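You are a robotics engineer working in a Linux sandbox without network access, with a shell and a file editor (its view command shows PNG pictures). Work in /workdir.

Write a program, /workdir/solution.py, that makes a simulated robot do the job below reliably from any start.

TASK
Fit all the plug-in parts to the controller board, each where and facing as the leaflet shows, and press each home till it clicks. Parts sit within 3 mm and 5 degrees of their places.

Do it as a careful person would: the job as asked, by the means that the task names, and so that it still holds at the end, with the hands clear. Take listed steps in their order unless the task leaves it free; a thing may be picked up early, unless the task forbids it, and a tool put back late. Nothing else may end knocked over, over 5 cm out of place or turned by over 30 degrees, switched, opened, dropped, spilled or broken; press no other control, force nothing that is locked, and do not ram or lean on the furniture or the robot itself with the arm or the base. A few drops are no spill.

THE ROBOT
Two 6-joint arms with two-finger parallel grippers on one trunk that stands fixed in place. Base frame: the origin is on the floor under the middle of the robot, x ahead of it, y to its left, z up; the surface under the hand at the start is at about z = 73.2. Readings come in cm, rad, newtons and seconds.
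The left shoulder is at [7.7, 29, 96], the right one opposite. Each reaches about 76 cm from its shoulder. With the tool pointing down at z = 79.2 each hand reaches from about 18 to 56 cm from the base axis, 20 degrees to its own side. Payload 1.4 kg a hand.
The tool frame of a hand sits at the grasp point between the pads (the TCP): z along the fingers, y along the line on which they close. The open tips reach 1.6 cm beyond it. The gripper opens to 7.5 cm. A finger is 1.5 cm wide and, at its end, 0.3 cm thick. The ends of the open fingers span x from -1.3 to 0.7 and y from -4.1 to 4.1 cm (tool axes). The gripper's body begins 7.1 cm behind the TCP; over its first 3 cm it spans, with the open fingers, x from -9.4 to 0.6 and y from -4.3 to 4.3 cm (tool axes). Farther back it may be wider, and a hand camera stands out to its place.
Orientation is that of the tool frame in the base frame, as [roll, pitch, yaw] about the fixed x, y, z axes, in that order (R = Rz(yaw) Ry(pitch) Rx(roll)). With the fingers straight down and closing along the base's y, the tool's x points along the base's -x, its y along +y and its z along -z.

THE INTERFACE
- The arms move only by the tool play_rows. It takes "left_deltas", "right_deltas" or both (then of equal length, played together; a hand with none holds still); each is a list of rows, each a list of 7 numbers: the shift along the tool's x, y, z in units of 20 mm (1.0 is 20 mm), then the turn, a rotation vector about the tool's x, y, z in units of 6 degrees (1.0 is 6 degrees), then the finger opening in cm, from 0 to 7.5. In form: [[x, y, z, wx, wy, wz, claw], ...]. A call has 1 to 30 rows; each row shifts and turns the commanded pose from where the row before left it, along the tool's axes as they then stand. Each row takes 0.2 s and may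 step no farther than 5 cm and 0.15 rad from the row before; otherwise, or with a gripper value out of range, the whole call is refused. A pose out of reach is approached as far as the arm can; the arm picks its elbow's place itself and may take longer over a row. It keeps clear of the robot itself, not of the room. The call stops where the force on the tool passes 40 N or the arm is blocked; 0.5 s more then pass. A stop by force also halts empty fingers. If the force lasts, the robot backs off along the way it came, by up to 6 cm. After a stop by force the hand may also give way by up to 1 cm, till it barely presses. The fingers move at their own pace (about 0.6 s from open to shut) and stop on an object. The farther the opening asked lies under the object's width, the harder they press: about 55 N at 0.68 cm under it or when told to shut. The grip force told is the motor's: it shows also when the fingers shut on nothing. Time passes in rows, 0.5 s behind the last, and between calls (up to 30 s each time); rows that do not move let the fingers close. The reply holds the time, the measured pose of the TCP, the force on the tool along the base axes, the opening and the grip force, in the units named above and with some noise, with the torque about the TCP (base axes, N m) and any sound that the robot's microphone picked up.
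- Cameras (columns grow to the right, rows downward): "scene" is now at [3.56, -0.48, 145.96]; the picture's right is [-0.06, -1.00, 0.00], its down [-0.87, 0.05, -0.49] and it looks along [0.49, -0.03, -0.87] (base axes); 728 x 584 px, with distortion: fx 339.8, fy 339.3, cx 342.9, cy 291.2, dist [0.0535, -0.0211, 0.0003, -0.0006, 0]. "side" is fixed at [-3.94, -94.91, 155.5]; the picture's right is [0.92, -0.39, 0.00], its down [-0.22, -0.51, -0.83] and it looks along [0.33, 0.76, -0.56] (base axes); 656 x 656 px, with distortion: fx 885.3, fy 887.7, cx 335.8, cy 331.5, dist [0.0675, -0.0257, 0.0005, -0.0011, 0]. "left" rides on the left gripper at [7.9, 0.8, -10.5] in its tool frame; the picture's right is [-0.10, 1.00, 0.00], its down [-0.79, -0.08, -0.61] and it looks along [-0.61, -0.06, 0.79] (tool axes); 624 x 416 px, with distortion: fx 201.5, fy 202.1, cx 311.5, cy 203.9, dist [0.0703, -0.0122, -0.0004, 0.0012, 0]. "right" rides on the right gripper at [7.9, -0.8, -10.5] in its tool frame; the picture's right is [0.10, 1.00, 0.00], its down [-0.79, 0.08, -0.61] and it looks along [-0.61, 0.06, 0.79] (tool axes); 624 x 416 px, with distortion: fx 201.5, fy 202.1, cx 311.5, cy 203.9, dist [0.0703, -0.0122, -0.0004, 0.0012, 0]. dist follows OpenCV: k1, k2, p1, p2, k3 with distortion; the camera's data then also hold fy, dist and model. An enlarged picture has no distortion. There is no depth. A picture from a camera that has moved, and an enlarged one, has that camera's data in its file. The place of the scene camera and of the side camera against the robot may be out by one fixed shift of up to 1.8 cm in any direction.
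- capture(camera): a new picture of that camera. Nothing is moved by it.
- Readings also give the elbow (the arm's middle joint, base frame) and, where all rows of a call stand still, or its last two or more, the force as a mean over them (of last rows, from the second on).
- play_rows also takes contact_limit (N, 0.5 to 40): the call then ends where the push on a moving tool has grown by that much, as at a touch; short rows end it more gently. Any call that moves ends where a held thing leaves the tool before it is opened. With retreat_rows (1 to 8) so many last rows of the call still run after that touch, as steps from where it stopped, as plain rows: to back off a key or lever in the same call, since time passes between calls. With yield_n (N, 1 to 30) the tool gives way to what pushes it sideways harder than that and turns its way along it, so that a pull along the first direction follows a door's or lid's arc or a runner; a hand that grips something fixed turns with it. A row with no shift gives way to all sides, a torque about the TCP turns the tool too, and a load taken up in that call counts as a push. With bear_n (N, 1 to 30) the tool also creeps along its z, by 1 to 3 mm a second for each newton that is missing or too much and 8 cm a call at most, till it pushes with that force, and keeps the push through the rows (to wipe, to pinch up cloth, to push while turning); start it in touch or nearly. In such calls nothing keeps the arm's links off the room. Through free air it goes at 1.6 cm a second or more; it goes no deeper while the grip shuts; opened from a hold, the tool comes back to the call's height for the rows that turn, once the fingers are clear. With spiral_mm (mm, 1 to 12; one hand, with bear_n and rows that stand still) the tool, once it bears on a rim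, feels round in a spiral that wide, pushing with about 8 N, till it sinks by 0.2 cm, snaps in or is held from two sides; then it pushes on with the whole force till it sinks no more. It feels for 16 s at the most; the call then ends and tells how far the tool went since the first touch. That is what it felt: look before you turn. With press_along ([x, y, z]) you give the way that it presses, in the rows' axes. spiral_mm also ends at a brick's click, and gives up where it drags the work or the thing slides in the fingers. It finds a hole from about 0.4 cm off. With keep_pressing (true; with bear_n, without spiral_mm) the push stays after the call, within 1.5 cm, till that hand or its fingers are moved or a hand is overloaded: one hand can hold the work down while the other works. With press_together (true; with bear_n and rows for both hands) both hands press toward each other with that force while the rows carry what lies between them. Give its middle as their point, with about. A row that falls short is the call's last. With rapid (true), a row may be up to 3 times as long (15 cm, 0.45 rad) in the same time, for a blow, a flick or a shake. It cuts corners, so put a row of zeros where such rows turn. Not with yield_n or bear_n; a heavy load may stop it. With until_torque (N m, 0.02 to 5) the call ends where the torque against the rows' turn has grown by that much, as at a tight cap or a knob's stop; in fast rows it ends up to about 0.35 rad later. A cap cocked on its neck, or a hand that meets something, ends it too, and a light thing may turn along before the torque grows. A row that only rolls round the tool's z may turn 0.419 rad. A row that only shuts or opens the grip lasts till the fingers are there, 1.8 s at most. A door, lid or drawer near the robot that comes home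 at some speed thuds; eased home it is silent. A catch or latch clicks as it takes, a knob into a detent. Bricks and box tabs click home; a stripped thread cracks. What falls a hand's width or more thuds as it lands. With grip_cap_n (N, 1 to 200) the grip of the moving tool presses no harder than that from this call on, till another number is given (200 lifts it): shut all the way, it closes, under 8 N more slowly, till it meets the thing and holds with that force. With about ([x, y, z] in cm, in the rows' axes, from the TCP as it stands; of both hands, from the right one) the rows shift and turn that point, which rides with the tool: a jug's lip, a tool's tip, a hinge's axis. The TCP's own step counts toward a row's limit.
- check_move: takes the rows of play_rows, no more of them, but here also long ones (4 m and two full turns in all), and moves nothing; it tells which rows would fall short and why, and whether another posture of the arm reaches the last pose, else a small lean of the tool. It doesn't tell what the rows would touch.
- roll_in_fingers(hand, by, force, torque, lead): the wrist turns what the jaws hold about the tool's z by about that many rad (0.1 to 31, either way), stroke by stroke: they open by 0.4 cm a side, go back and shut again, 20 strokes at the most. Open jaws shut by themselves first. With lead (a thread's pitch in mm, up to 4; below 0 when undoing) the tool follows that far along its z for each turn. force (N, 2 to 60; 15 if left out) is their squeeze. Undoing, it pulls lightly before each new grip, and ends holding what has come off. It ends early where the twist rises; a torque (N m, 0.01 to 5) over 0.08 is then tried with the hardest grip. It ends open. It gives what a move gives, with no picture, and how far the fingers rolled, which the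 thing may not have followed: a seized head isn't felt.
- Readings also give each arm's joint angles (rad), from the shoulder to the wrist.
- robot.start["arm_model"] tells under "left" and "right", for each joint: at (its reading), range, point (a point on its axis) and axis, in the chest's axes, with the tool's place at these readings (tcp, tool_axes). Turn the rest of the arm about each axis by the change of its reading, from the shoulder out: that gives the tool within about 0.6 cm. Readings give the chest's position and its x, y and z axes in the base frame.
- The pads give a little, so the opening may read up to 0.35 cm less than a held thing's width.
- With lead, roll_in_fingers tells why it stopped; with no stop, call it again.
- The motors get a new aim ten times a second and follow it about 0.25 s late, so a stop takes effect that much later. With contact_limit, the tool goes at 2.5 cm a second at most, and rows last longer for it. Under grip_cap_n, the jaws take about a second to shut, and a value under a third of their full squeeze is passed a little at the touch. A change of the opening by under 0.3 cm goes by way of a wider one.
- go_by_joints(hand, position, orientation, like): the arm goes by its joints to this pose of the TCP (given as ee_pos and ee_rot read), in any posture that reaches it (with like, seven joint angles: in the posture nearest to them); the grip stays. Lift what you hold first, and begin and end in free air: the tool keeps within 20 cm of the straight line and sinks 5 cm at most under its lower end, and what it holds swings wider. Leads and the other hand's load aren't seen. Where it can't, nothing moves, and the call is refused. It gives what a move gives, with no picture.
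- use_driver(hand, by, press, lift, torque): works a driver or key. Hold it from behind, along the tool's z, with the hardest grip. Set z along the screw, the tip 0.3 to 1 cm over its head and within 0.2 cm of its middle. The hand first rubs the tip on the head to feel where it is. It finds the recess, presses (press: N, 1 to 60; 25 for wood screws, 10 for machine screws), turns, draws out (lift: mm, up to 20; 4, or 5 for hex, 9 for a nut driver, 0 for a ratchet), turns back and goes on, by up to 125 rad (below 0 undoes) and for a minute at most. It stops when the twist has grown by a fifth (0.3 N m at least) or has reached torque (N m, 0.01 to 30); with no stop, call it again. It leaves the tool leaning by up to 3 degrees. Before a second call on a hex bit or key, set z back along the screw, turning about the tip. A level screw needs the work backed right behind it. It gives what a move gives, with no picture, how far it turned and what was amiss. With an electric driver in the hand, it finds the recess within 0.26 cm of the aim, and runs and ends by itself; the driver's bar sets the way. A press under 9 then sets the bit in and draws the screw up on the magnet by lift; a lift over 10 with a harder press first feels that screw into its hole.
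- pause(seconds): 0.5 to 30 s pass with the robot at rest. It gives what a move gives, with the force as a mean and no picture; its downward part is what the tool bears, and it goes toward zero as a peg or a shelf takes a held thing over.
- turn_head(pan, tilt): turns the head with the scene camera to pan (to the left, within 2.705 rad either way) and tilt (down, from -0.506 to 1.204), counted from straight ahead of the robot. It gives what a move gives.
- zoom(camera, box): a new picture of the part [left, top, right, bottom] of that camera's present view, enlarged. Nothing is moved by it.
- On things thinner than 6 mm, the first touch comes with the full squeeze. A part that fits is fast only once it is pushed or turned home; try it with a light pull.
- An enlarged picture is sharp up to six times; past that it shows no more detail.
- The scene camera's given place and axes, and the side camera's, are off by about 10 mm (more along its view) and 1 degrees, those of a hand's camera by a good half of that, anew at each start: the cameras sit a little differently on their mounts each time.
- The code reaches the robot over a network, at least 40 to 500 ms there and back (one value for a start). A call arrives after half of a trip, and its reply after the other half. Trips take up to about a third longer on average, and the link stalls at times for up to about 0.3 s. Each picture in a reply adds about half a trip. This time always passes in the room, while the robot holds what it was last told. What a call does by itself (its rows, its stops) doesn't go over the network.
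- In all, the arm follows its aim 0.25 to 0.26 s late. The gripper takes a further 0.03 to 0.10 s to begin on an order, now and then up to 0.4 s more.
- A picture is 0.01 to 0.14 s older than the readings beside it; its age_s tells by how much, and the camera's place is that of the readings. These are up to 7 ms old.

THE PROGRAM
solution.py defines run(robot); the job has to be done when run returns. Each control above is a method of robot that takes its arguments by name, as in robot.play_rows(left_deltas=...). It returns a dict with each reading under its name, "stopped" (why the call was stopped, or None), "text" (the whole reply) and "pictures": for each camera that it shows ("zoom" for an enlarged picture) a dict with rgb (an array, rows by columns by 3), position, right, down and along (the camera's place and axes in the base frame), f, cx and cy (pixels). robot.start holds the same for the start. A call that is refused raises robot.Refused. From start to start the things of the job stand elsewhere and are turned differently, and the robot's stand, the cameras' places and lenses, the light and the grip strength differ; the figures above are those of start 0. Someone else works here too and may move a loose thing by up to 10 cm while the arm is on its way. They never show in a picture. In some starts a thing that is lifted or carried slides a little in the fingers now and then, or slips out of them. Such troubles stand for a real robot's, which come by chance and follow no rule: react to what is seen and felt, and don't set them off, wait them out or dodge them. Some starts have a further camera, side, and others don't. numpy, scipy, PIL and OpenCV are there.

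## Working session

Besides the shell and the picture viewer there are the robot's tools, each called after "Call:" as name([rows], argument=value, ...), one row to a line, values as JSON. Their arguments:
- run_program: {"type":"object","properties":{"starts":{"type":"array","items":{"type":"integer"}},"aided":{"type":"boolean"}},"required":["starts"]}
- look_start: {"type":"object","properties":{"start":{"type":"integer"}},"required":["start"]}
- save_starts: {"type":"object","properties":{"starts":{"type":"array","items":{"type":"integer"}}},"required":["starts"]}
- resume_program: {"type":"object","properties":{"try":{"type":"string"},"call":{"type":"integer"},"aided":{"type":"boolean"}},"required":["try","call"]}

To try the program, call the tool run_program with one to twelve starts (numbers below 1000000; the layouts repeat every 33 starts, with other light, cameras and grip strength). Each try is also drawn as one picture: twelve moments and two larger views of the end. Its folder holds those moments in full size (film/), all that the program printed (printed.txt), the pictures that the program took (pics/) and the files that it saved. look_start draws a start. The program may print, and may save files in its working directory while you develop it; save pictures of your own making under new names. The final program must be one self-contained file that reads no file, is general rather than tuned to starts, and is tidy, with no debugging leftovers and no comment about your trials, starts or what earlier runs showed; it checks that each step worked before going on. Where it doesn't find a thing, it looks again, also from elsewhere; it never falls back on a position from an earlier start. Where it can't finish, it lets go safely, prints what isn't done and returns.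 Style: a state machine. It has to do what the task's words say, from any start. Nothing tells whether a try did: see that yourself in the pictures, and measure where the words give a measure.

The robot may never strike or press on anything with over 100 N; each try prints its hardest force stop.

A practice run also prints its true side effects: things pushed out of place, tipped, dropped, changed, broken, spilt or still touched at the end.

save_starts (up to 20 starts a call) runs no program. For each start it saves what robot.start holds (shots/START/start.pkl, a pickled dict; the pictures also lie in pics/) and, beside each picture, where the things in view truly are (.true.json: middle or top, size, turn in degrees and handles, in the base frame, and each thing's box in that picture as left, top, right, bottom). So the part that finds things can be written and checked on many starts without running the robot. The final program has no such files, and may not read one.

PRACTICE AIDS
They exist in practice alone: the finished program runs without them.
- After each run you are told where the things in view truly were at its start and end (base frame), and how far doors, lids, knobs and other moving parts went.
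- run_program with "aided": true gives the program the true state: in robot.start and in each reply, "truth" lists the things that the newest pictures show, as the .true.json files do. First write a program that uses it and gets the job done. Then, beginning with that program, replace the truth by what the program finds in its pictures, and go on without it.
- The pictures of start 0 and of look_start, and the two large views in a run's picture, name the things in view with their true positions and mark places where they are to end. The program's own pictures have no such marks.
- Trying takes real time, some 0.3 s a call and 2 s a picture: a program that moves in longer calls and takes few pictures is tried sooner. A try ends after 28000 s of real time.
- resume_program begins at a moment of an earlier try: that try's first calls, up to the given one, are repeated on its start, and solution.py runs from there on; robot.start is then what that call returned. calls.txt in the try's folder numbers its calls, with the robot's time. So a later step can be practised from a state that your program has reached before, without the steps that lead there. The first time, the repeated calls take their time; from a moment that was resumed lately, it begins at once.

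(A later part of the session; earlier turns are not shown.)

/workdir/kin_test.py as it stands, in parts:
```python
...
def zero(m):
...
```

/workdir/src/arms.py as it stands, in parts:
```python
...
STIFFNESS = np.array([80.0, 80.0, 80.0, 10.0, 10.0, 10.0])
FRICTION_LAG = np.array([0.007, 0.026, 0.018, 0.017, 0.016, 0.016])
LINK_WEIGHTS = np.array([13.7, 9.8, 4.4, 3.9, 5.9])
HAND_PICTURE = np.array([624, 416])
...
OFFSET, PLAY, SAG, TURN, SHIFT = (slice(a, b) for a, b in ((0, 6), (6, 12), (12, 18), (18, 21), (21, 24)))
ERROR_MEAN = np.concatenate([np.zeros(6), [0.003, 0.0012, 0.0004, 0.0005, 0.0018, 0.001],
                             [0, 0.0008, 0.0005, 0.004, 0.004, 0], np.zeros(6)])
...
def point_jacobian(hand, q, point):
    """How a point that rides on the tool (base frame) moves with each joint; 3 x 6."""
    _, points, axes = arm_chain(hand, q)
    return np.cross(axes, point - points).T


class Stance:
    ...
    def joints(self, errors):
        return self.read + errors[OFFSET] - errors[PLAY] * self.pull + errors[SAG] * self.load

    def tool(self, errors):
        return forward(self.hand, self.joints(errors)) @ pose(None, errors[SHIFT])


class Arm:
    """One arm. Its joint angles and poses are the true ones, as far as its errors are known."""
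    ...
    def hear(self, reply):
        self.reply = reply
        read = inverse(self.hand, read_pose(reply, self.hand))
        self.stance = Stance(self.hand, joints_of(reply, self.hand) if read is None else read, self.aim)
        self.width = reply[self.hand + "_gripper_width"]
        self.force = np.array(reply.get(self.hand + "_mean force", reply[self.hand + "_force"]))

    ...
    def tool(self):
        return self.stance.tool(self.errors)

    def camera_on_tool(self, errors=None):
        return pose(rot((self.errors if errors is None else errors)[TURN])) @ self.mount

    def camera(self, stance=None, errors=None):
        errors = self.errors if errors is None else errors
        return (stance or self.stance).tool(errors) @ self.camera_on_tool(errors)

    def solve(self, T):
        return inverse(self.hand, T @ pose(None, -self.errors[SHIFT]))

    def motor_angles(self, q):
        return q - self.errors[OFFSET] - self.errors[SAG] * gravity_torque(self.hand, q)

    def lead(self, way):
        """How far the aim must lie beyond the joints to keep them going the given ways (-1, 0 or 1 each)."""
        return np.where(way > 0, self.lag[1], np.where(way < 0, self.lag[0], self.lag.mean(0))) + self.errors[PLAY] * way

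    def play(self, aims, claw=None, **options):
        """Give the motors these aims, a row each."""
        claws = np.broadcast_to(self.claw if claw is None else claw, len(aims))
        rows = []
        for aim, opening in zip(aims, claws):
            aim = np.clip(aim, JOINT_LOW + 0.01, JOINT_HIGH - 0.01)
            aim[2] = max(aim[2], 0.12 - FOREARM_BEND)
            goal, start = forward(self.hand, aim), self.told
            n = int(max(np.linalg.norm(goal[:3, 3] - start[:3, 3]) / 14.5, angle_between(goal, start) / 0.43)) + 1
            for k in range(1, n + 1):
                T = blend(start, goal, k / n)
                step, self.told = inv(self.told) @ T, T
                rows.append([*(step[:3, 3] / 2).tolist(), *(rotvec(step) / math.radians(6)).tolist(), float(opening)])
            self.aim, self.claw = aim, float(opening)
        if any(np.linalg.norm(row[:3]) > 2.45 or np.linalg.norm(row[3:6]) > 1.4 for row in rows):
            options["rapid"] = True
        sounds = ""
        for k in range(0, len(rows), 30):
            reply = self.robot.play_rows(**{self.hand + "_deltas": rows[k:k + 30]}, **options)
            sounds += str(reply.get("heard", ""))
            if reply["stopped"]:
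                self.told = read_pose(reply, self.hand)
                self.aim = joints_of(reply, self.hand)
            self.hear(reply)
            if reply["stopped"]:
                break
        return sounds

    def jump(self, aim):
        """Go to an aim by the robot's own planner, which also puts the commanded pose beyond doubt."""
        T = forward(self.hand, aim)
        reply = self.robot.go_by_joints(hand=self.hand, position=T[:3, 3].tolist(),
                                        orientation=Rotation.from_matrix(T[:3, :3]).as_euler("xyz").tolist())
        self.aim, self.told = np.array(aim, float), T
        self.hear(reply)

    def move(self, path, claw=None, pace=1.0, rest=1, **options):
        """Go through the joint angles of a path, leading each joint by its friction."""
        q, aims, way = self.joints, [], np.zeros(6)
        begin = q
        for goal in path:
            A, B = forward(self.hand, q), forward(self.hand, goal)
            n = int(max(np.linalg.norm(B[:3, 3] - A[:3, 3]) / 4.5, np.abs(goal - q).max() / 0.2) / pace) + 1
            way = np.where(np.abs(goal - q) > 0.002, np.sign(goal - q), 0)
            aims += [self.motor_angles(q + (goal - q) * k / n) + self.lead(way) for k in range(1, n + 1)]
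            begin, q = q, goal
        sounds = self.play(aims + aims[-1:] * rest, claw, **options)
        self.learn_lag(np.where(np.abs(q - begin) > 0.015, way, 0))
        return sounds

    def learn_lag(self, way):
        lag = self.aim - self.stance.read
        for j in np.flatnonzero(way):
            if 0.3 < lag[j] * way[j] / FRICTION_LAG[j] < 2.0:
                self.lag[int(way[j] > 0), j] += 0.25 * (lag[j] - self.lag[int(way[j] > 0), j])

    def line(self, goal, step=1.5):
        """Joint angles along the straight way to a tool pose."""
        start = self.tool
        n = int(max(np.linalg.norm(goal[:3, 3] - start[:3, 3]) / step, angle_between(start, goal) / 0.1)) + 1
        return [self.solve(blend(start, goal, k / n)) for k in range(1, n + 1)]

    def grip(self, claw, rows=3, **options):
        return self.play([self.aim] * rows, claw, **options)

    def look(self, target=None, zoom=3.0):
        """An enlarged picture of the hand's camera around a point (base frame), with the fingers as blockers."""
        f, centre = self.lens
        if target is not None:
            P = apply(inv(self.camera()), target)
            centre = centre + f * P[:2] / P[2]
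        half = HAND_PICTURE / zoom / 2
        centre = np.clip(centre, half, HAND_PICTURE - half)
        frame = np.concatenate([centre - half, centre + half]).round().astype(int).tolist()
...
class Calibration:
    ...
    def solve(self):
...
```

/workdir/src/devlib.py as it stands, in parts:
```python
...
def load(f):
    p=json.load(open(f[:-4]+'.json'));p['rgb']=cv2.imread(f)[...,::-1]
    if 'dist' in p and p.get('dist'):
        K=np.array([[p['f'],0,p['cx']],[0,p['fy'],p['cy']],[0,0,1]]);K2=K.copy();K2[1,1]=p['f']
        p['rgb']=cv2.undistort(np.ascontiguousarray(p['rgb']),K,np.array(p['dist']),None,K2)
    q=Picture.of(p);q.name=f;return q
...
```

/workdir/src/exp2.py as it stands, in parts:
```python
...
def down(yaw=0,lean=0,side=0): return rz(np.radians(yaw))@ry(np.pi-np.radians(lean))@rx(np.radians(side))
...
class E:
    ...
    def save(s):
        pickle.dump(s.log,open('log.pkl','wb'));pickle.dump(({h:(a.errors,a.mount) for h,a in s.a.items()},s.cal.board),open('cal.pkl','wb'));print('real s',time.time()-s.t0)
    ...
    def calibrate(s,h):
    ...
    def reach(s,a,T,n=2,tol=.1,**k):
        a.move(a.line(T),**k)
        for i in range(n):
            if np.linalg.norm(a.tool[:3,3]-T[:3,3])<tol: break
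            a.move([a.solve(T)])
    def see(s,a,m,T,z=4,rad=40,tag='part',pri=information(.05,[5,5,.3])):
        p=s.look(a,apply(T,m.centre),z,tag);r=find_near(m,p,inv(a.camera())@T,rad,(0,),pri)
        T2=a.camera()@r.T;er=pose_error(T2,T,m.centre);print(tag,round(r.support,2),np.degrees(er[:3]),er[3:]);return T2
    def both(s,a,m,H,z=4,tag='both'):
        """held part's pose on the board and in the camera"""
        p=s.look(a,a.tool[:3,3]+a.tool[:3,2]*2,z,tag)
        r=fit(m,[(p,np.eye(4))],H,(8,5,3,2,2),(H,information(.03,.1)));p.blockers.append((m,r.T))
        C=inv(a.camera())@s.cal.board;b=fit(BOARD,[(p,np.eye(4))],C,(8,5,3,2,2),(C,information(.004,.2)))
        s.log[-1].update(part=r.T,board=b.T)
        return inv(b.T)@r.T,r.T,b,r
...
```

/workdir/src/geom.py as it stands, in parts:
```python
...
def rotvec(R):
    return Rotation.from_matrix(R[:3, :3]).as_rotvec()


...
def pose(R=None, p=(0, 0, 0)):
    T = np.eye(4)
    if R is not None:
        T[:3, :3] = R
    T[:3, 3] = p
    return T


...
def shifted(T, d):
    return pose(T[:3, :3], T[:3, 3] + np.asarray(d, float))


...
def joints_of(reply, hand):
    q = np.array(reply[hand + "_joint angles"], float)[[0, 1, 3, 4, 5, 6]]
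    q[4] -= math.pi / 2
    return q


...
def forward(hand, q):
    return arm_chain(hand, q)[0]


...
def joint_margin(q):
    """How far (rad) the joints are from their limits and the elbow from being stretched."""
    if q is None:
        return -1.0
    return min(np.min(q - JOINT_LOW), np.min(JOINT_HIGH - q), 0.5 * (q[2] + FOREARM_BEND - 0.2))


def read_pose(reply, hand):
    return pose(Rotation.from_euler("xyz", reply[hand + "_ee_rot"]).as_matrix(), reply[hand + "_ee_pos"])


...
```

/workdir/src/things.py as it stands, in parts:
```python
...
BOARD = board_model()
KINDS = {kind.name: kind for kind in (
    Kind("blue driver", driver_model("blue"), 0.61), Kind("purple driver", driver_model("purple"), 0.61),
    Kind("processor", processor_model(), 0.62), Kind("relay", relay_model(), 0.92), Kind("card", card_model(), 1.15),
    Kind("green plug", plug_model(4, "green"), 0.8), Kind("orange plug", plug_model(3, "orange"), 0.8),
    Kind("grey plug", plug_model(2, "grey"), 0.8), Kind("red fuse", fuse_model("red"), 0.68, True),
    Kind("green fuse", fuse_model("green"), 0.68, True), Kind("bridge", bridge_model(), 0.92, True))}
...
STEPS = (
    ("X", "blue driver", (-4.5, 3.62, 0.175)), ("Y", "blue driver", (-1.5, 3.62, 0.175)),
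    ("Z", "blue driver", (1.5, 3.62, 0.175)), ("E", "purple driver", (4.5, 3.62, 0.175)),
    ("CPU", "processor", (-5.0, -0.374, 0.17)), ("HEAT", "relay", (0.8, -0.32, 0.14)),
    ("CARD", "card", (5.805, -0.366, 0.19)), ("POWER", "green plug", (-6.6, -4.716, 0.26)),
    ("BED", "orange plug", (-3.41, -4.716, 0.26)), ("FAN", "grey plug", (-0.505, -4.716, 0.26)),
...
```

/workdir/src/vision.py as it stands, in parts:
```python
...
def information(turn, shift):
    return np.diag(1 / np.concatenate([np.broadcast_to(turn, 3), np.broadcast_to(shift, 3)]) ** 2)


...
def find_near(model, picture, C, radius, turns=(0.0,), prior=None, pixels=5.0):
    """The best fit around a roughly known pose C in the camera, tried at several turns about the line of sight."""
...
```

Call:
resume_program(try="013_start0", call=138)

```text
start 0: the program ran to its end; ended at 154 s after 9 calls; force stops 0; side effects: cb driver1 is still touched; picture: runs/014_start0/film.png
truly, at the start (base frame, cm): stepper driver middle [36.1, 13.1, 74.3], turned -87.0 degrees; stepper driver middle [49.2, -4.5, 75.4], turned -175.0 degrees; stepper driver middle [59.4, 1.1, 74.3], turned -116.0 degrees; stepper driver middle [44.2, 5.0, 75.3], turned 64.0 degrees; processor module middle [40.1, -1.6, 75.2], turned -126.0 degrees; relay middle [34.2, 1.8, 74.9], turned 76.0 degrees; memory card middle [54.8, 28.0, 75.0], turned -90.0 degrees; terminal plug middle [37.1, -22.4, 74.2], turned -21.0 degrees; terminal plug middle [59.2, -3.9, 74.2], turned 90.0 degrees; terminal plug middle [29.4, -14.1, 74.2], turned -58.0 degrees; flat fuse middle [38.2, -14.7, 73.4], turned -4.0 degrees; flat fuse middle [51.3, -11.0, 74.2], turned -49.0 degrees; fan bridge middle [54.1,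 -26.0, 75.8], turned -90.0 degrees; nozzle pack middle [47.5, 44.5, 74.1], turned -170.0 degrees
truly, at the end (base frame, cm): stepper driver middle [51.1, 3.5, 76.6], turned -90.0 degrees; stepper driver middle [49.2, -4.5, 75.4], turned -175.0 degrees; stepper driver middle [59.4, 1.1, 74.3], turned -116.0 degrees; stepper driver middle [44.2, 5.0, 75.3], turned 64.0 degrees; processor module middle [40.1, -1.6, 75.2], turned -126.0 degrees; relay middle [34.2, 1.8, 74.9], turned 76.0 degrees; terminal plug middle [37.1, -22.4, 74.2], turned -21.0 degrees; terminal plug middle [59.2, -3.9, 74.2], turned 90.0 degrees; terminal plug middle [29.4, -14.1, 74.2], turned -58.0 degrees; flat fuse middle [38.2, -14.7, 73.4], turned -4.0 degrees; flat fuse middle [51.3, -11.0, 74.2], turned -49.0 degrees; fan bridge middle [54.1, -26.0, 75.8], turned -90.0 degrees; controller board leaflet middle [72.8, 9.1, 86.5], turned -91.0 degrees; scrap tray middle [50.5, -51.0, 74.6], turned -90.0 degrees; nozzle pack middle [47.5, 44.5, 74.1], turned -170.0 degrees
truly, parts that move: teal spares box right lid wing turns from 90 (shut) to 0 (open) degrees: 0 at the start, 0 to 0 on the way, 0 at the end; teal spares box lid flap turns from 90 (shut) to 0 (open) degrees: 0 at the start, 0 to 0 on the way, 0 at the end
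.131], 'left_mean force': [-0.76, 0.25, 13.8], 'left_gripper_width': 1.43, 'left_grasp_force': 54.9, 'heard': 'snap'}
20 [-7.1  3.9 -6.9] {'stopped': None, 't': 149.1, 'left_ee_pos': [49.97, 2.99, 77.61], 'left_ee_rot': [-3.135, 0.452, 3.129], 'left_mean force': [-1.41, 1.19, 16.28], 'left_gripper_width': 1.43, 'left_grasp_force': 54.5}
22 [-7.9  4.3 -7.5] {'stopped': None, 't': 150.2, 'left_ee_pos': [49.96, 3.02, 77.56], 'left_ee_rot': [-3.135, 0.45, 3.129], 'left_mean force': [-1.43, 0.99, 18.0], 'left_gripper_width': 1.43, 'left_grasp_force': 55.5}
25 [-9.   4.9 -8.3] {'stopped': None, 't': 151.4, 'left_ee_pos': [49.9, 3.01, 77.48], 'left_ee_rot': [-3.136, 0.445, 3.129], 'left_mean force': [-1.53, 1.35, 20.94], 'left_gripper_width': 1.42, 'left_grasp_force': 54.9}
28 [-10.    5.5  -8.9] {'stopped': None, 't': 152.5, 'left_ee_pos': [49.69, 3.12, 77.24], 'left_ee_rot': [-3.14, 0.438, 3.126], 'left_mean force': [-0.75, 0.4, 23.28], 'left_gripper_width': 1.42, 'left_grasp_force': 55.3}
31 [-11.9   6.4 -10.4] {'stopped': 'stopped in row 3 (left hand): the arm was blocked (hand on something outside); the commanded pose is now the measured one', 't': 154.2, 'left_ee_pos': [50.29, 2.89, 78.0], 'left_ee_rot': [-3.131, 0.464, 3.133], 'left_mean force': [-0.34, 0.4, 24.94], 'left_gripper_width': 1.42, 'left_grasp_force': 55.3, 'stops so far': 1, 'stopped in row 3 (left hand)': 'the arm was blocked (hand on something outside); the commanded pose is now the measured one'}
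t: 154.2
left_ee_pos: [50.29, 2.89, 78.0]
left_ee_rot: [-3.131, 0.464, 3.133]
left_force: [-1.7, 1.5, 4.5]
left_mean force: [-0.34, 0.4, 24.94]
left_wrist_torque: [-0.06, -0.01, -0.02]
left_gripper_width: 1.42
left_grasp_force: 55.3
left_joint angles: [0.583, 0.92, 0.0, 1.316, 0.504, 1.808, 0.525]
left_elbow: [25.3, 17.32, 112.23]
right_ee_pos: [23.96, -48.66, 101.82]
right_ee_rot: [-3.135, 0.241, 2.332]
right_force: [0.4, -0.7, 0.6]
right_mean force: [0.41, -0.38, 0.0]
right_wrist_torque: [0.01, -0.01, -0.02]
right_gripper_width: 7.49
right_grasp_force: 0.1
right_joint angles: [-0.799, -0.093, 0.0, 1.747, 1.246, 1.581, 0.009]
right_elbow: [5.77, -29.84, 122.38]
left joints allow a turn about the tool's z of: [2.618, -1.571]
chest position: [-0.01, -0.01, 96.0]
chest axes: [[1.0, 0.0, 0.0001], [0.0, 1.0, 0.0], [-0.0001, 0.0, 1.0]]
head pan, tilt: [-0.059, 1.063]
stops so far: 1
stopped in row 3 (left hand): the arm was blocked (hand on something outside); the commanded pose is now the measured one
```

```bash
cd /workdir
cut -c1-230 runs/014_start0/printed.txt | head -5
python3 - <<'E'
s=open('/workdir/src/arms.py').read()
s=s.replace('''        sounds = ""
''','''        sounds = ""
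''').replace('''            self.hear(reply)
            sounds += reply["text"]
            if reply["stopped"]:
                break
''','''            sounds += str(reply.get("heard", ""))
            if reply["stopped"]:
                self.told = read_pose(reply, self.hand)
                self.aim = joints_of(reply, self.hand)
            self.hear(reply)
            if reply["stopped"]:
                break
''')
open('/workdir/src/arms.py','w').write(s)
E
cat > solution.py <<'E'
import sys;sys.path.insert(0,'/workdir/src')
from exp2 import *
def run(robot):
    rng=np.random.default_rng(0);a=Arm(robot,'left');a.jump(a.solve(pose(down(0,25),[46,10,84])));a.play([a.aim]*3);out=[]
    d=FRICTION_LAG
    for i in range(110):
        q=a.stance.read;e0=a.aim-q;mode=i%2
        way=np.where(rng.random(6)<.7,np.sign(e0),-np.sign(e0));way[way==0]=1
        amp=rng.uniform(0,.012,6) if mode==0 else rng.uniform(0,.03,6)
        peak=q+way*(d+amp);hold=q+way*d*.7
        a.play([peak,peak] if mode==0 else [hold,peak,hold])
        out.append((mode,e0,way,amp,a.stance.read-q,a.aim-a.stance.read))
    pickle.dump(out,open('pulse.pkl','wb'))
E
```

```text
12 [-4.2  2.2 -4.8] {'stopped': None, 't': 144.4, 'left_ee_pos': [50.12, 2.98, 78.28], 'left_ee_rot': [-3.131, 0.461, 3.133], 'left_mean force': [-0.09, -0.03, 8.7], 'left_gripper_width': 1.43, 'left_grasp_force': 54.9}
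14 [-4.8  2.6 -5.5] {'stopped': None, 't': 145.6, 'left_ee_pos': [50.03, 3.0, 78.2], 'left_ee_rot': [-3.133, 0.459, 3.131], 'left_mean force': [0.53, -0.37, 10.3], 'left_gripper_width': 1.43, 'left_grasp_force': 55.3}
16 [-5.6  3.  -5.9] {'stopped': None, 't': 146.7, 'left_ee_pos': [50.04, 3.04, 77.95], 'left_ee_rot': [-3.134, 0.455, 3.131], 'left_mean force': [-0.73, 1.11, 12.75], 'left_gripper_width': 1.43, 'left_grasp_force': 54.5}
18 [-6.4  3.4 -6.3] {'stopped': None, 't': 147.9, 'left_ee_pos': [50.0, 3.05, 77.65], 'left_ee_rot': [-3.135, 0.454, 3.131], 'left_mean force': [-0.76, 0.25, 13.8], 'left_gripper_width': 1.43, 'left_grasp_force': 54.9, 'heard': 's
20 [-7.1  3.9 -6.9] {'stopped': None, 't': 149.1, 'left_ee_pos': [49.97, 2.99, 77.61], 'left_ee_rot': [-3.135, 0.452, 3.129], 'left_mean force': [-1.41, 1.19, 16.28], 'left_gripper_width': 1.43, 'left_grasp_force': 54.5}
```

Call:
run_program(starts=[35])

```text
start 35: the program ran to its end; ended at 127 s after 112 calls; force stops 0; side effects: none; picture: runs/015_start35/film.png
truly, at the start (base frame, cm): stepper driver middle [34.1, 14.2, 75.1], turned -3.0 degrees; stepper driver middle [22.0, 36.4, 74.3], turned 17.0 degrees; stepper driver middle [62.7, 23.5, 74.3], turned -39.0 degrees; stepper driver middle [25.9, -5.5, 74.3], turned -142.0 degrees; processor module middle [28.3, 13.8, 74.4], turned -155.0 degrees; relay middle [47.8, 15.8, 74.9], turned 116.0 degrees; memory card middle [44.8, 33.0, 75.0], turned -90.0 degrees; terminal plug middle [51.9, 0.9, 74.2], turned -121.0 degrees; terminal plug middle [26.1, -0.8, 74.2], turned -51.0 degrees; terminal plug middle [48.7, -27.1, 74.2], turned -46.0 degrees; flat fuse middle [20.8, -10.4, 73.4], turned 72.0 degrees;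 flat fuse middle [46.8, -33.2, 73.4], turned 29.0 degrees; fan bridge middle [40.1, -8.9, 74.8], turned -1.0 degrees; nozzle pack middle [37.5, 49.5, 74.1], turned -170.0 degrees; controller board leaflet middle [65.3, -4.7, 86.5], turned -88.0 degrees
truly, at the end (base frame, cm): stepper driver middle [34.1, 14.2, 75.1], turned -3.0 degrees; stepper driver middle [22.0, 36.4, 74.3], turned 17.0 degrees; stepper driver middle [62.7, 23.5, 74.3], turned -39.0 degrees; stepper driver middle [25.9, -5.5, 74.3], turned -142.0 degrees; processor module middle [28.3, 13.8, 74.4], turned -155.0 degrees; relay middle [47.8, 15.8, 74.9], turned 116.0 degrees; memory card middle [44.8, 33.0, 75.0], turned -90.0 degrees; terminal plug middle [51.9, 0.9, 74.2], turned -121.0 degrees; terminal plug middle [26.1, -0.8, 74.2], turned -51.0 degrees; terminal plug middle [48.7, -27.1, 74.2], turned -46.0 degrees; flat fuse middle [20.8, -10.4, 73.4], turned 72.0 degrees; flat fuse middle [46.8, -33.2, 73.4], turned 29.0 degrees; fan bridge middle [40.1, -8.9, 74.8], turned -1.0 degrees; controller board leaflet middle [65.3, -4.7, 86.5], turned -88.0 degrees; nozzle pack middle [37.5, 49.5, 74.1], turned -170.0 degrees
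```

```bash
cd /workdir; cat > t6.py <<'E'
import pickle,numpy as np,cv2,glob
D=pickle.load(open(sorted(glob.glob('runs/*/pulse.pkl'))[-1],'rb'))
im=np.full((560,1500,3),255,np.uint8)
for mode,e0,way,amp,dq,e1 in D:
    for j in range(6):
        ox,oy=j*250+20,mode*280+250;sc=16000 if mode==0 else 7000
        cv2.line(im,(ox,oy),(ox+220,oy),(0,0,0))
        for k in(5,10,15,20): cv2.line(im,(ox,oy-k*11),(ox+220,oy-k*11),(220,220,220))
for mode,e0,way,amp,dq,e1 in D:
    for j in range(6):
        ox,oy=j*250+20,mode*280+250;sc=16000 if mode==0 else 7000
        c=(0,0,255) if way[j]>0 else (255,0,0)
        cv2.circle(im,(int(ox+amp[j]*sc),int(oy-dq[j]*way[j]*11000)),3,c,-1 if way[j]==np.sign(e0[j]) else 1)
cv2.imwrite('tmp/p.png',im)
E
python3 t6.py
```

```text
(no output)
```

View /workdir/tmp/p.png

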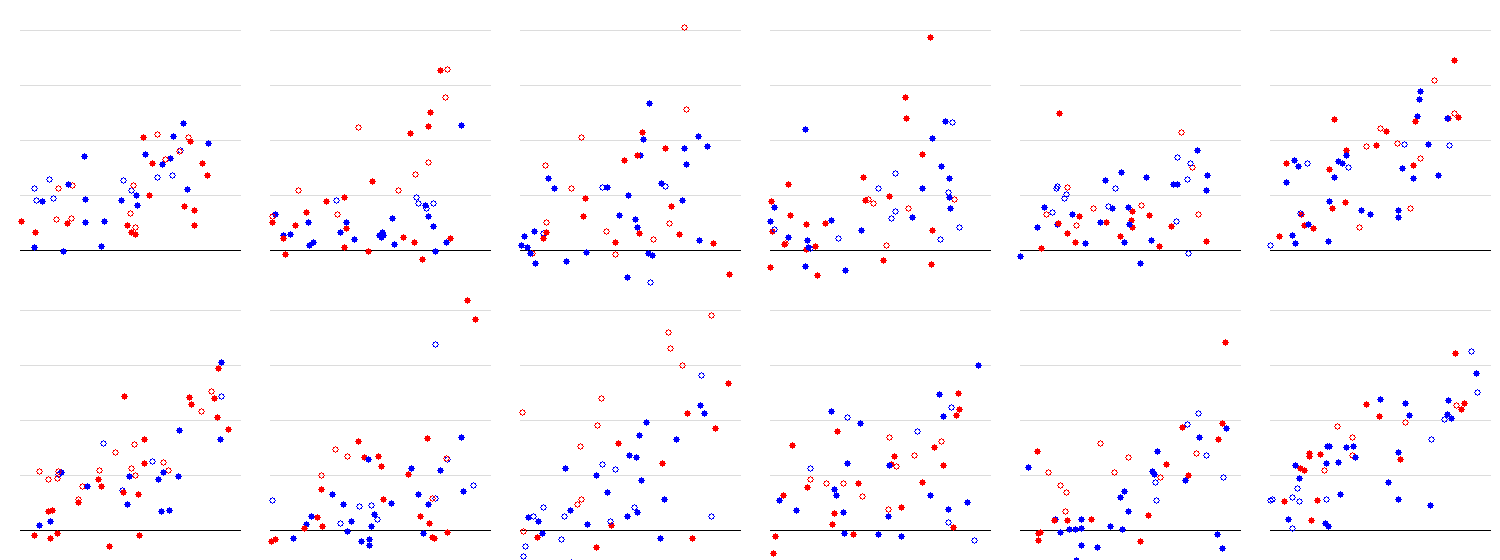

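```bash
cd /workdir; python3 - <<'E'
s=open('/workdir/src/arms.py').read()
a=s.index('    def move(self');b=s.index('    def learn_lag')
s=s[:a]+'''    def move(self, path, claw=None, pace=1.0, rest=1, **options):
        """Go through the joint angles of a path, leading each joint by its friction."""
        q, aims = self.joints, []
        begin, lead = q, np.clip(self.aim - self.motor_angles(q), *(0.6 * self.lag))
        for goal in path:
            A, B = forward(self.hand, q), forward(self.hand, goal)
            n = int(max(np.linalg.norm(B[:3, 3] - A[:3, 3]) / 4.5, np.abs(goal - q).max() / 0.2) / pace) + 1
            way = np.where(np.abs(goal - q) > 0.002, np.sign(goal - q), 0)
            lead = np.where(way == 0, lead, self.lead(way))
            aims += [self.motor_angles(q + (goal - q) * k / n) + lead for k in range(1, n + 1)]
            begin, q = q, goal
        sounds = self.play(aims + aims[-1:] * rest, claw, **options)
        self.learn_lag(np.where(np.abs(q - begin) > 0.015, way, 0))
        return sounds

    def creep(self, wanted, tries=10):
        """Nudge single joints till wanted(), the change that each still needs, is zero. True if it got there."""
        extra = np.zeros(6)
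        for _ in range(tries):
            change, q = wanted(), self.joints
            if not change.any():
                return True
            way = np.sign(change)
            extra = np.where(extra * way > 0, extra, 0)
            easy = self.stance.read + np.clip(self.aim - self.stance.read, *(0.6 * self.lag))
            aim = np.where(way == 0, easy, self.motor_angles(q + change) + self.lead(way) + extra)
            self.play([aim, aim])
            extra = np.where((self.joints - q) * way < 0.4 * np.abs(change), extra + 0.0025 * way, 0)
        return not wanted().any()

    def push(self, q, point, force, rows=2):
        """Bear down with a force at a point, about the joint angles q."""
        J = point_jacobian(self.hand, q, point)
        aim = self.motor_angles(q) + self.lag.mean(0) - J[2] * force / 100 / STIFFNESS
        return self.play([(self.aim + aim) / 2] + [aim] * rows)

'''+s[b:]
s=s.replace("return self.read + errors[OFFSET] - errors[PLAY] * self.pull + errors[SAG] * self.load","""give = errors[PLAY] * self.pull + FLEX * (self.aim - self.read)
        return self.read + errors[OFFSET] - give + errors[SAG] * self.load""")
s=s.replace("LINK_WEIGHTS =","FLEX = 0.055\nLINK_WEIGHTS =",1).replace("[0.003, 0.0012, 0.0004, 0.0005, 0.0018, 0.001]","[0.0025, 0.0, 0.0, 0.0, 0.001, 0.0003]")
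s=s.replace("""        return np.where(way > 0, self.lag[1], np.where(way < 0, self.lag[0], self.lag.mean(0))) + self.errors[PLAY] * way""","""        return (1 + FLEX) * np.where(way > 0, self.lag[1], self.lag[0]) + self.errors[PLAY] * way""").replace("(-1, 0 or 1 each)","(-1 or 1 each)")
open('/workdir/src/arms.py','w').write(s)
s=open('/workdir/src/exp2.py').read()
a=s.index('    def both');
s=s[:a]+'''    def both(s,a,m,H,z=4,tag='both',rad=25):
        p=s.look(a,a.tool[:3,3]+a.tool[:3,2]*2,z,tag)
        r=fit(m,[(p,np.eye(4))],H,(8,5,3,2,2),(H,information(.03,.1)));p.blockers.append((m,r.T))
        C=inv(a.camera())@s.cal.board;b=find_near(BOARD,p,C,rad,(0,),information(.004,.2))
        s.log[-1].update(part=r.T,board=b.T)
        return inv(b.T)@r.T,r.T,b,r
    def land(s,a,H,B,goal,tol=.04):
        """H part in camera, B board pose as now seen, goal pose on board at touch"""
        G=B@goal;n=[0]
        def state():
            T=a.camera()@H;J=point_jacobian(a.hand,a.joints,T[:3,3]);slide=J[:2]-np.outer(J[:2,1]/J[2,1],J[2])
            d=T[:3,3]-G[:3,3];return d[:2]-J[:2,1]/J[2,1]*d[2],slide,d[2],J
        def wanted():
            miss,slide,h,J=state();c=np.zeros(6);c[3:5]=np.linalg.solve(slide[:,3:5],-miss);n[0]+=1
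            return np.where(np.abs(c)*np.linalg.norm(slide,axis=0)>tol,c,0)
        ok=a.creep(wanted);miss,slide,h,J=state()
        q=a.joints;q[1]+=-h/J[2,1];aim=a.stance.read+np.clip(a.aim-a.stance.read,*(0.6*a.lag));aim[1]=a.motor_angles(q)[1]+a.lead(np.ones(6))[1]-.25/J[2,1]
        a.play([aim]*2)
        return ok,n[0],miss,h,q
'''
open('/workdir/src/exp2.py','w').write(s)
E
cat > solution.py <<'E'
import sys;sys.path.insert(0,'/workdir/src')
from exp2 import *
def run(robot):
    x=E(robot,pose(rz(-np.pi/2),[47.5,-.6,75.26]));rng=np.random.default_rng(0)
    try: go(x,rng)
    finally: x.save()
def go(x,rng):
    x.calibrate('left');a=x.a['left'];m=KINDS['blue driver'].model;B=x.cal.board
    P=pose(rz(np.radians(-87)),[36.1,13.1,B[2,3]-2.06]);G=pose(down(90,20),[0,0,1.75])@pose(None,[.25,0,-1.1])
    a.move([a.solve(shifted(P@G,[0,0,9]))],pace=2,rest=2);P=x.see(a,m,P,5,120)
    x.reach(a,shifted(P@G,[0,0,2.5]),claw=2.4);P=x.see(a,m,P,5,40)
    x.reach(a,P@G,pace=.3);a.grip(0,5);P=x.see(a,m,P,5,20);H=inv(a.camera())@P
    x.reach(a,shifted(a.tool,[0,0,7]),0);P=x.see(a,m,a.camera()@H,5,20);H=inv(a.camera())@P
    S=pose(None,STEPS[0][2]);M=shifted(S,[0,0,.61])
    def tool_for(rel): return B@rel@inv(a.camera_on_tool()@H)
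    x.reach(a,tool_for(shifted(S,[0,0,5])),0)
    offs=[(0,0),(.06,0),(-.1,0),(.14,0),(-.18,0),(0,.06),(0,-.06),(0,.12),(0,-.12),(0,.18),(0,-.18),(.1,.1),(-.08,-.08),(0,0)]
    for i,o in enumerate(offs):
        o=np.r_[o,0];x.reach(a,tool_for(shifted(M,o+[0,0,.45])),1,.2,pace=.5)
        rel,H,b,r=x.both(a,m,H);B=a.camera()@b.T
        ok,n,miss,h,q=x.land(a,H,B,shifted(M,o));rel,H,b,r=x.both(a,m,H);s1=rel[:3,3]-M[:3,3]
        t=a.push(q,(a.camera()@H)[:3,3],9);rel,H,b,r=x.both(a,m,H,rad=40)
        print(i,o[:2],ok,n,miss,'h %.2f'%h,'touch',s1,'9N',rel[:3,3]-M[:3,3],np.degrees(rotvec(rel)).round(1),a.force.round(),round(b.support,2),t)
        if i==len(offs)-1 or t: break
        a.push(q,(a.camera()@H)[:3,3],0,1);a.move(a.line(shifted(a.tool,[0,0,1.]),.5))
    for F in (12,14,16,18,20,22):
        t=a.push(q,(a.camera()@H)[:3,3],F);print('F',F,a.force,t)
        if t: break
    a.push(q,(a.camera()@H)[:3,3],0);rel,H,b,r=x.both(a,m,H,rad=40);print('seat',rel[:3,3]-S[:3,3],np.degrees(rotvec(rel)))
    a.grip(2.2);x.reach(a,shifted(a.tool,[0,0,6]),0)
    P=pose(rz(np.radians(64)),[43.8,4.8,74.15]);m=KINDS['purple driver'].model;G=pose(down(-90,10),[0,0,1.95])@pose(None,[.25,0,-1.1])
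    a.move([a.solve(shifted(P@G,[0,0,7]))],rest=2);P=x.see(a,m,P,5,120)
    x.reach(a,shifted(P@G,[0,0,2.5]),claw=2.4);P=x.see(a,m,P,5,40);print('foot',P[:3,3])
    x.reach(a,P@G,pace=.3);print(inv(P)@a.tool[:,3]);a.grip(0,5);print('width',a.width);x.see(a,m,P,5,20);T=a.tool;q=a.joints
    for F in (4,8,12,16,20,25):
        t=a.push(q,T[:3,3],-F);print(F,a.tool[:3,3]-T[:3,3],a.force,a.width,t);x.look(a,None,4,'pull')
        if a.tool[2,3]-T[2,3]>1.5: break
    a.move([a.solve(pose(down(-20),[34,14,88]))])
    b=x.a['right'];C=np.array([36,0,90.])
    TA=pose(down(-90,50),C);print(a.solve(TA));a.move([a.solve(TA@pose(None,[0,0,-2]))],claw=2)
    TB=pose(down(90,50)@rz(np.pi/2),C)
    if joint_margin(b.solve(TB))<0: TB=pose(down(90,50)@rz(-np.pi/2),C)
    print(b.solve(TB));b.move([b.solve(TB@pose(None,[0,0,-16]))],claw=2)
    for d in (10,7,5,4,3):
        T=TB@pose(None,[0,0,-d]);b.move(b.line(T));print(d,b.tool[:3,3]-T[:3,3],b.force,b.reply['stopped'],[k for k in b.reply if ' ' in k and not k.startswith(('left','right','chest','head'))]);x.look(b,None,2,'near')
E
```

```text
(no output)
```

Call:
run_program(starts=[0])

```text
start 0: the program ran to its end; ended at 230 s after 256 calls; force stops 1, the hardest at 46 N; side effects: none; picture: runs/016_start0/film.png
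truly, at the start (base frame, cm): stepper driver middle [36.1, 13.1, 74.3], turned -87.0 degrees; stepper driver middle [49.2, -4.5, 75.4], turned -175.0 degrees; stepper driver middle [59.4, 1.1, 74.3], turned -116.0 degrees; stepper driver middle [44.2, 5.0, 75.3], turned 64.0 degrees; processor module middle [40.1, -1.6, 75.2], turned -126.0 degrees; relay middle [34.2, 1.8, 74.9], turned 76.0 degrees; memory card middle [54.8, 28.0, 75.0], turned -90.0 degrees; terminal plug middle [37.1, -22.4, 74.2], turned -21.0 degrees; terminal plug middle [59.2, -3.9, 74.2], turned 90.0 degrees; terminal plug middle [29.4, -14.1, 74.2], turned -58.0 degrees; flat fuse middle [38.2, -14.7, 73.4], turned -4.0 degrees; flat fuse middle [51.3, -11.0, 74.2], turned -49.0 degrees; fan bridge middle [54.1, -26.0, 75.8], turned -90.0 degrees; nozzle pack middle [47.5, 44.5, 74.1], turned -170.0 degrees
truly, at the end (base frame, cm): stepper driver middle [51.1, 3.5, 76.6], turned -90.0 degrees; stepper driver middle [49.2, -4.5, 75.4], turned -175.0 degrees; stepper driver middle [59.4, 1.1, 74.3], turned -116.0 degrees; stepper driver middle [44.2, 4.5, 75.3], turned 65.0 degrees; processor module middle [40.1, -1.6, 75.2], turned -126.0 degrees; relay middle [34.2, 1.8, 74.9], turned 76.0 degrees; memory card middle [54.8, 28.0, 75.0], turned -90.0 degrees; terminal plug middle [37.1, -22.4, 74.2], turned -21.0 degrees; terminal plug middle [59.2, -3.9, 74.2], turned 90.0 degrees; terminal plug middle [29.4, -14.1, 74.2], turned -58.0 degrees; flat fuse middle [38.2, -14.7, 73.4], turned -4.0 degrees; flat fuse middle [51.3, -11.0, 74.2], turned -49.0 degrees; fan bridge middle [54.1, -26.0, 75.8], turned -90.0 degrees; controller board leaflet middle [72.8, 9.1, 86.5], turned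 -91.0 degrees
truly, parts that move: teal spares box right lid wing turns from 90 (shut) to 0 (open) degrees: 0 at the start, 0 to 0 on the way, 0 at the end; teal spares box lid flap turns from 90 (shut) to 0 (open) degrees: 0 at the start, 0 to 0 on the way, 0 at the end
0.08] [ 0.2 -0.  -0.1] [-4.  1.  5.] 0.63 
3 [0.14 0.  ] True 4 [-0.03  0.01] h 0.56 touch [ 0.23 -0.04  0.4 ] 9N [ 0.09 -0.29 -0.11] [-1.2  0.   0.1] [ 2. -2.  6.] 0.63 
4 [-0.18  0.  ] True 2 [0.02 0.02] h -0.02 touch [-0.22  0.01 -0.01] 9N [-0.23 -0.01 -0.04] [0.3 0.5 0.2] [-1. -0.  4.] 0.62 
5 [0.   0.06] True 4 [-0.04  0.01] h 0.47 touch [-0.    0.07  0.01] 9N [-0.    0.01 -0.09] [-0.5  0.5 -0. ] [-3.  1.  4.] 0.64 
6 [ 0.   -0.06] True 7 [-0.01  0.05] h 0.38 touch [-0.   -0.    0.12] 9N [-0.   -0.12 -0.04] [-0.4  0.4 -0.1] [ 2. -1.  6.] 0.64 
7 [0.   0.12] True 1 [-0.   -0.04] h 0.58 touch [-0.    0.12  0.  ] 9N [-0.    0.09 -0.07] [-0.4  0.3  0. ] [0. 1. 4.] 0.63 
8 [ 0.   -0.12] True 11 [-0.    0.04] h 0.24 touch [ 0.04 -0.1   0.22] 9N [-0.03 -0.2  -0.02] [ 0.   0.1 -0.3] [0. 0. 6.] 0.64 
9 [0.   0.18] True 5 [-0.01  0.01] h 0.26 touch [-0.24  0.08 -0.03] 9N [-0.24  0.07 -0.03] [-0.2  1.   0.5] [-2.  2.  4.] 0.6 
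10 [ 0.   -0.18] True 6 [-0.01 -0.03] h 0.22 touch [ 0.06 -0.38 -0.03] 9N [ 0.05 -0.39 -0.05] [-1.  -0.  -0.3] [ 3. -3.  8.] 0.63 
11 [0.1 0.1] False 11 [-0.07  0.09] h 0.50 touch [-0.01  0.09  0.12] 9N [-0.    0.01 -0.03] [0.1 0.3 0.1] [ 1. -1.  4.] 0.63 
12 [-0.08 -0.08] True 1 [-0.03 -0.02] h 0.54 touch [ 0.   -0.    0.02] 9N [ 0.   -0.04 -0.04] [-0.3 -0.7 -0.1] [ 1. -0.  4.] 0.63 
13 [0 0] True 2 [0.01 0.04] h 0.46 touch [0.07 0.13 0.31] 9N [-0.   -0.09 -0.08] [-0.4  0.1  0.4] [ 3. -2.  6.] 0.63 
F 12 [ 1.7 -1.2  7.9] 
F 14 [-3.7  2.7  9.1] 
F 16 [ 0.7 -0.1 10.6] 
F 18 [ 2.3 -0.1 12.2] 
F 20 [ 3.3 -0.8 12.9] snap
seat [-0.    0.   -0.01] [-0.05  0.24  0.17]
part 0.42 [-0.5  -0.25 -0.09] [-0.08  0.13 -0.1 ]
part 0.41 [ 0.07 -0.29  0.19] [-0.04  0.07 -0.02]
foot [43.69  5.   74.03]
[-0.08  0.15  3.12  1.  ]
width 1.0
part 0.26 [-0.12 -0.41 -0.18] [ 0.18 -0.05  0.17]
4 [ 0.06  0.12 -0.03] [-2.5  2.5 -5.1] 1.0 
8 [ 0.01  0.07 -0.03] [-2.1  0.4 -9. ] 1.0 
12 [-0.02  0.01  0.01] [  0.9  -0.1 -11. ] 1.0 
16 [-0.08 -0.06  0.01] [  0.8   0.3 -15.7] 1.0 
20 [-0.01  0.02  0.01] [ -0.9   0.3 -18.9] 1.0 
25 [-0.08  0.02  0.04] [  0.4  -0.2 -24.1] 1.0 
[ 0.59  0.28  1.98  0.29 -0.69 -0.76]
[ 0.46  0.44  1.9   0.31 -0.75  0.66]
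10 [ 0.3  -0.5  -0.68] [ 0.8 -1.3  1.9] None ['stops so far']
7 [ 0.3  -0.45 -0.27] [ 0.3 -0.7  2. ] None ['stops so far']
5 [ 0.24 -0.36 -0.46] [0.2 0.  0.9] None ['stops so far']
4 [ 0.36 -0.44  0.18] [ 0.8 -1.7  1.6] None ['stops so far']
3 [ 0.32 -0.44 -0.46] [-0.5 -0.1  1.7] None ['stops so far']
real s 267.8488094806671
```

```bash
cd /workdir; cat runs/016_start0/printed.txt | head -22 | tail -12
```

```text
0 [0 0] True 7 [0.05 0.01] h 0.32 touch [0.   0.12 0.1 ] 9N [ 0.    0.04 -0.08] [0.8 0.2 0.8] [ 2. -1.  6.] 0.63 
1 [0.06 0.  ] False 11 [-0.09  0.06] h 0.40 touch [ 0.05 -0.18 -0.02] 9N [ 0.05 -0.19 -0.04] [-0.1  0.2 -0.1] [-4.  2.  6.] 0.64 
2 [-0.1  0. ] False 11 [-0.06 -0.08] h -0.01 touch [ 0.   -0.04 -0.03] 9N [-0.   -0.07 -0.08] [ 0.2 -0.  -0.1] [-4.  1.  5.] 0.63 
3 [0.14 0.  ] True 4 [-0.03  0.01] h 0.56 touch [ 0.23 -0.04  0.4 ] 9N [ 0.09 -0.29 -0.11] [-1.2  0.   0.1] [ 2. -2.  6.] 0.63 
4 [-0.18  0.  ] True 2 [0.02 0.02] h -0.02 touch [-0.22  0.01 -0.01] 9N [-0.23 -0.01 -0.04] [0.3 0.5 0.2] [-1. -0.  4.] 0.62 
5 [0.   0.06] True 4 [-0.04  0.01] h 0.47 touch [-0.    0.07  0.01] 9N [-0.    0.01 -0.09] [-0.5  0.5 -0. ] [-3.  1.  4.] 0.64 
6 [ 0.   -0.06] True 7 [-0.01  0.05] h 0.38 touch [-0.   -0.    0.12] 9N [-0.   -0.12 -0.04] [-0.4  0.4 -0.1] [ 2. -1.  6.] 0.64 
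7 [0.   0.12] True 1 [-0.   -0.04] h 0.58 touch [-0.    0.12  0.  ] 9N [-0.    0.09 -0.07] [-0.4  0.3  0. ] [0. 1. 4.] 0.63 
8 [ 0.   -0.12] True 11 [-0.    0.04] h 0.24 touch [ 0.04 -0.1   0.22] 9N [-0.03 -0.2  -0.02] [ 0.   0.1 -0.3] [0. 0. 6.] 0.64 
9 [0.   0.18] True 5 [-0.01  0.01] h 0.26 touch [-0.24  0.08 -0.03] 9N [-0.24  0.07 -0.03] [-0.2  1.   0.5] [-2.  2.  4.] 0.6 
10 [ 0.   -0.18] True 6 [-0.01 -0.03] h 0.22 touch [ 0.06 -0.38 -0.03] 9N [ 0.05 -0.39 -0.05] [-1.  -0.  -0.3] [ 3. -3.  8.] 0.63 
11 [0.1 0.1] False 11 [-0.07  0.09] h 0.50 touch [-0.01  0.09  0.12] 9N [-0.    0.01 -0.03] [0.1 0.3 0.1] [ 1. -1.  4.] 0.63 
```

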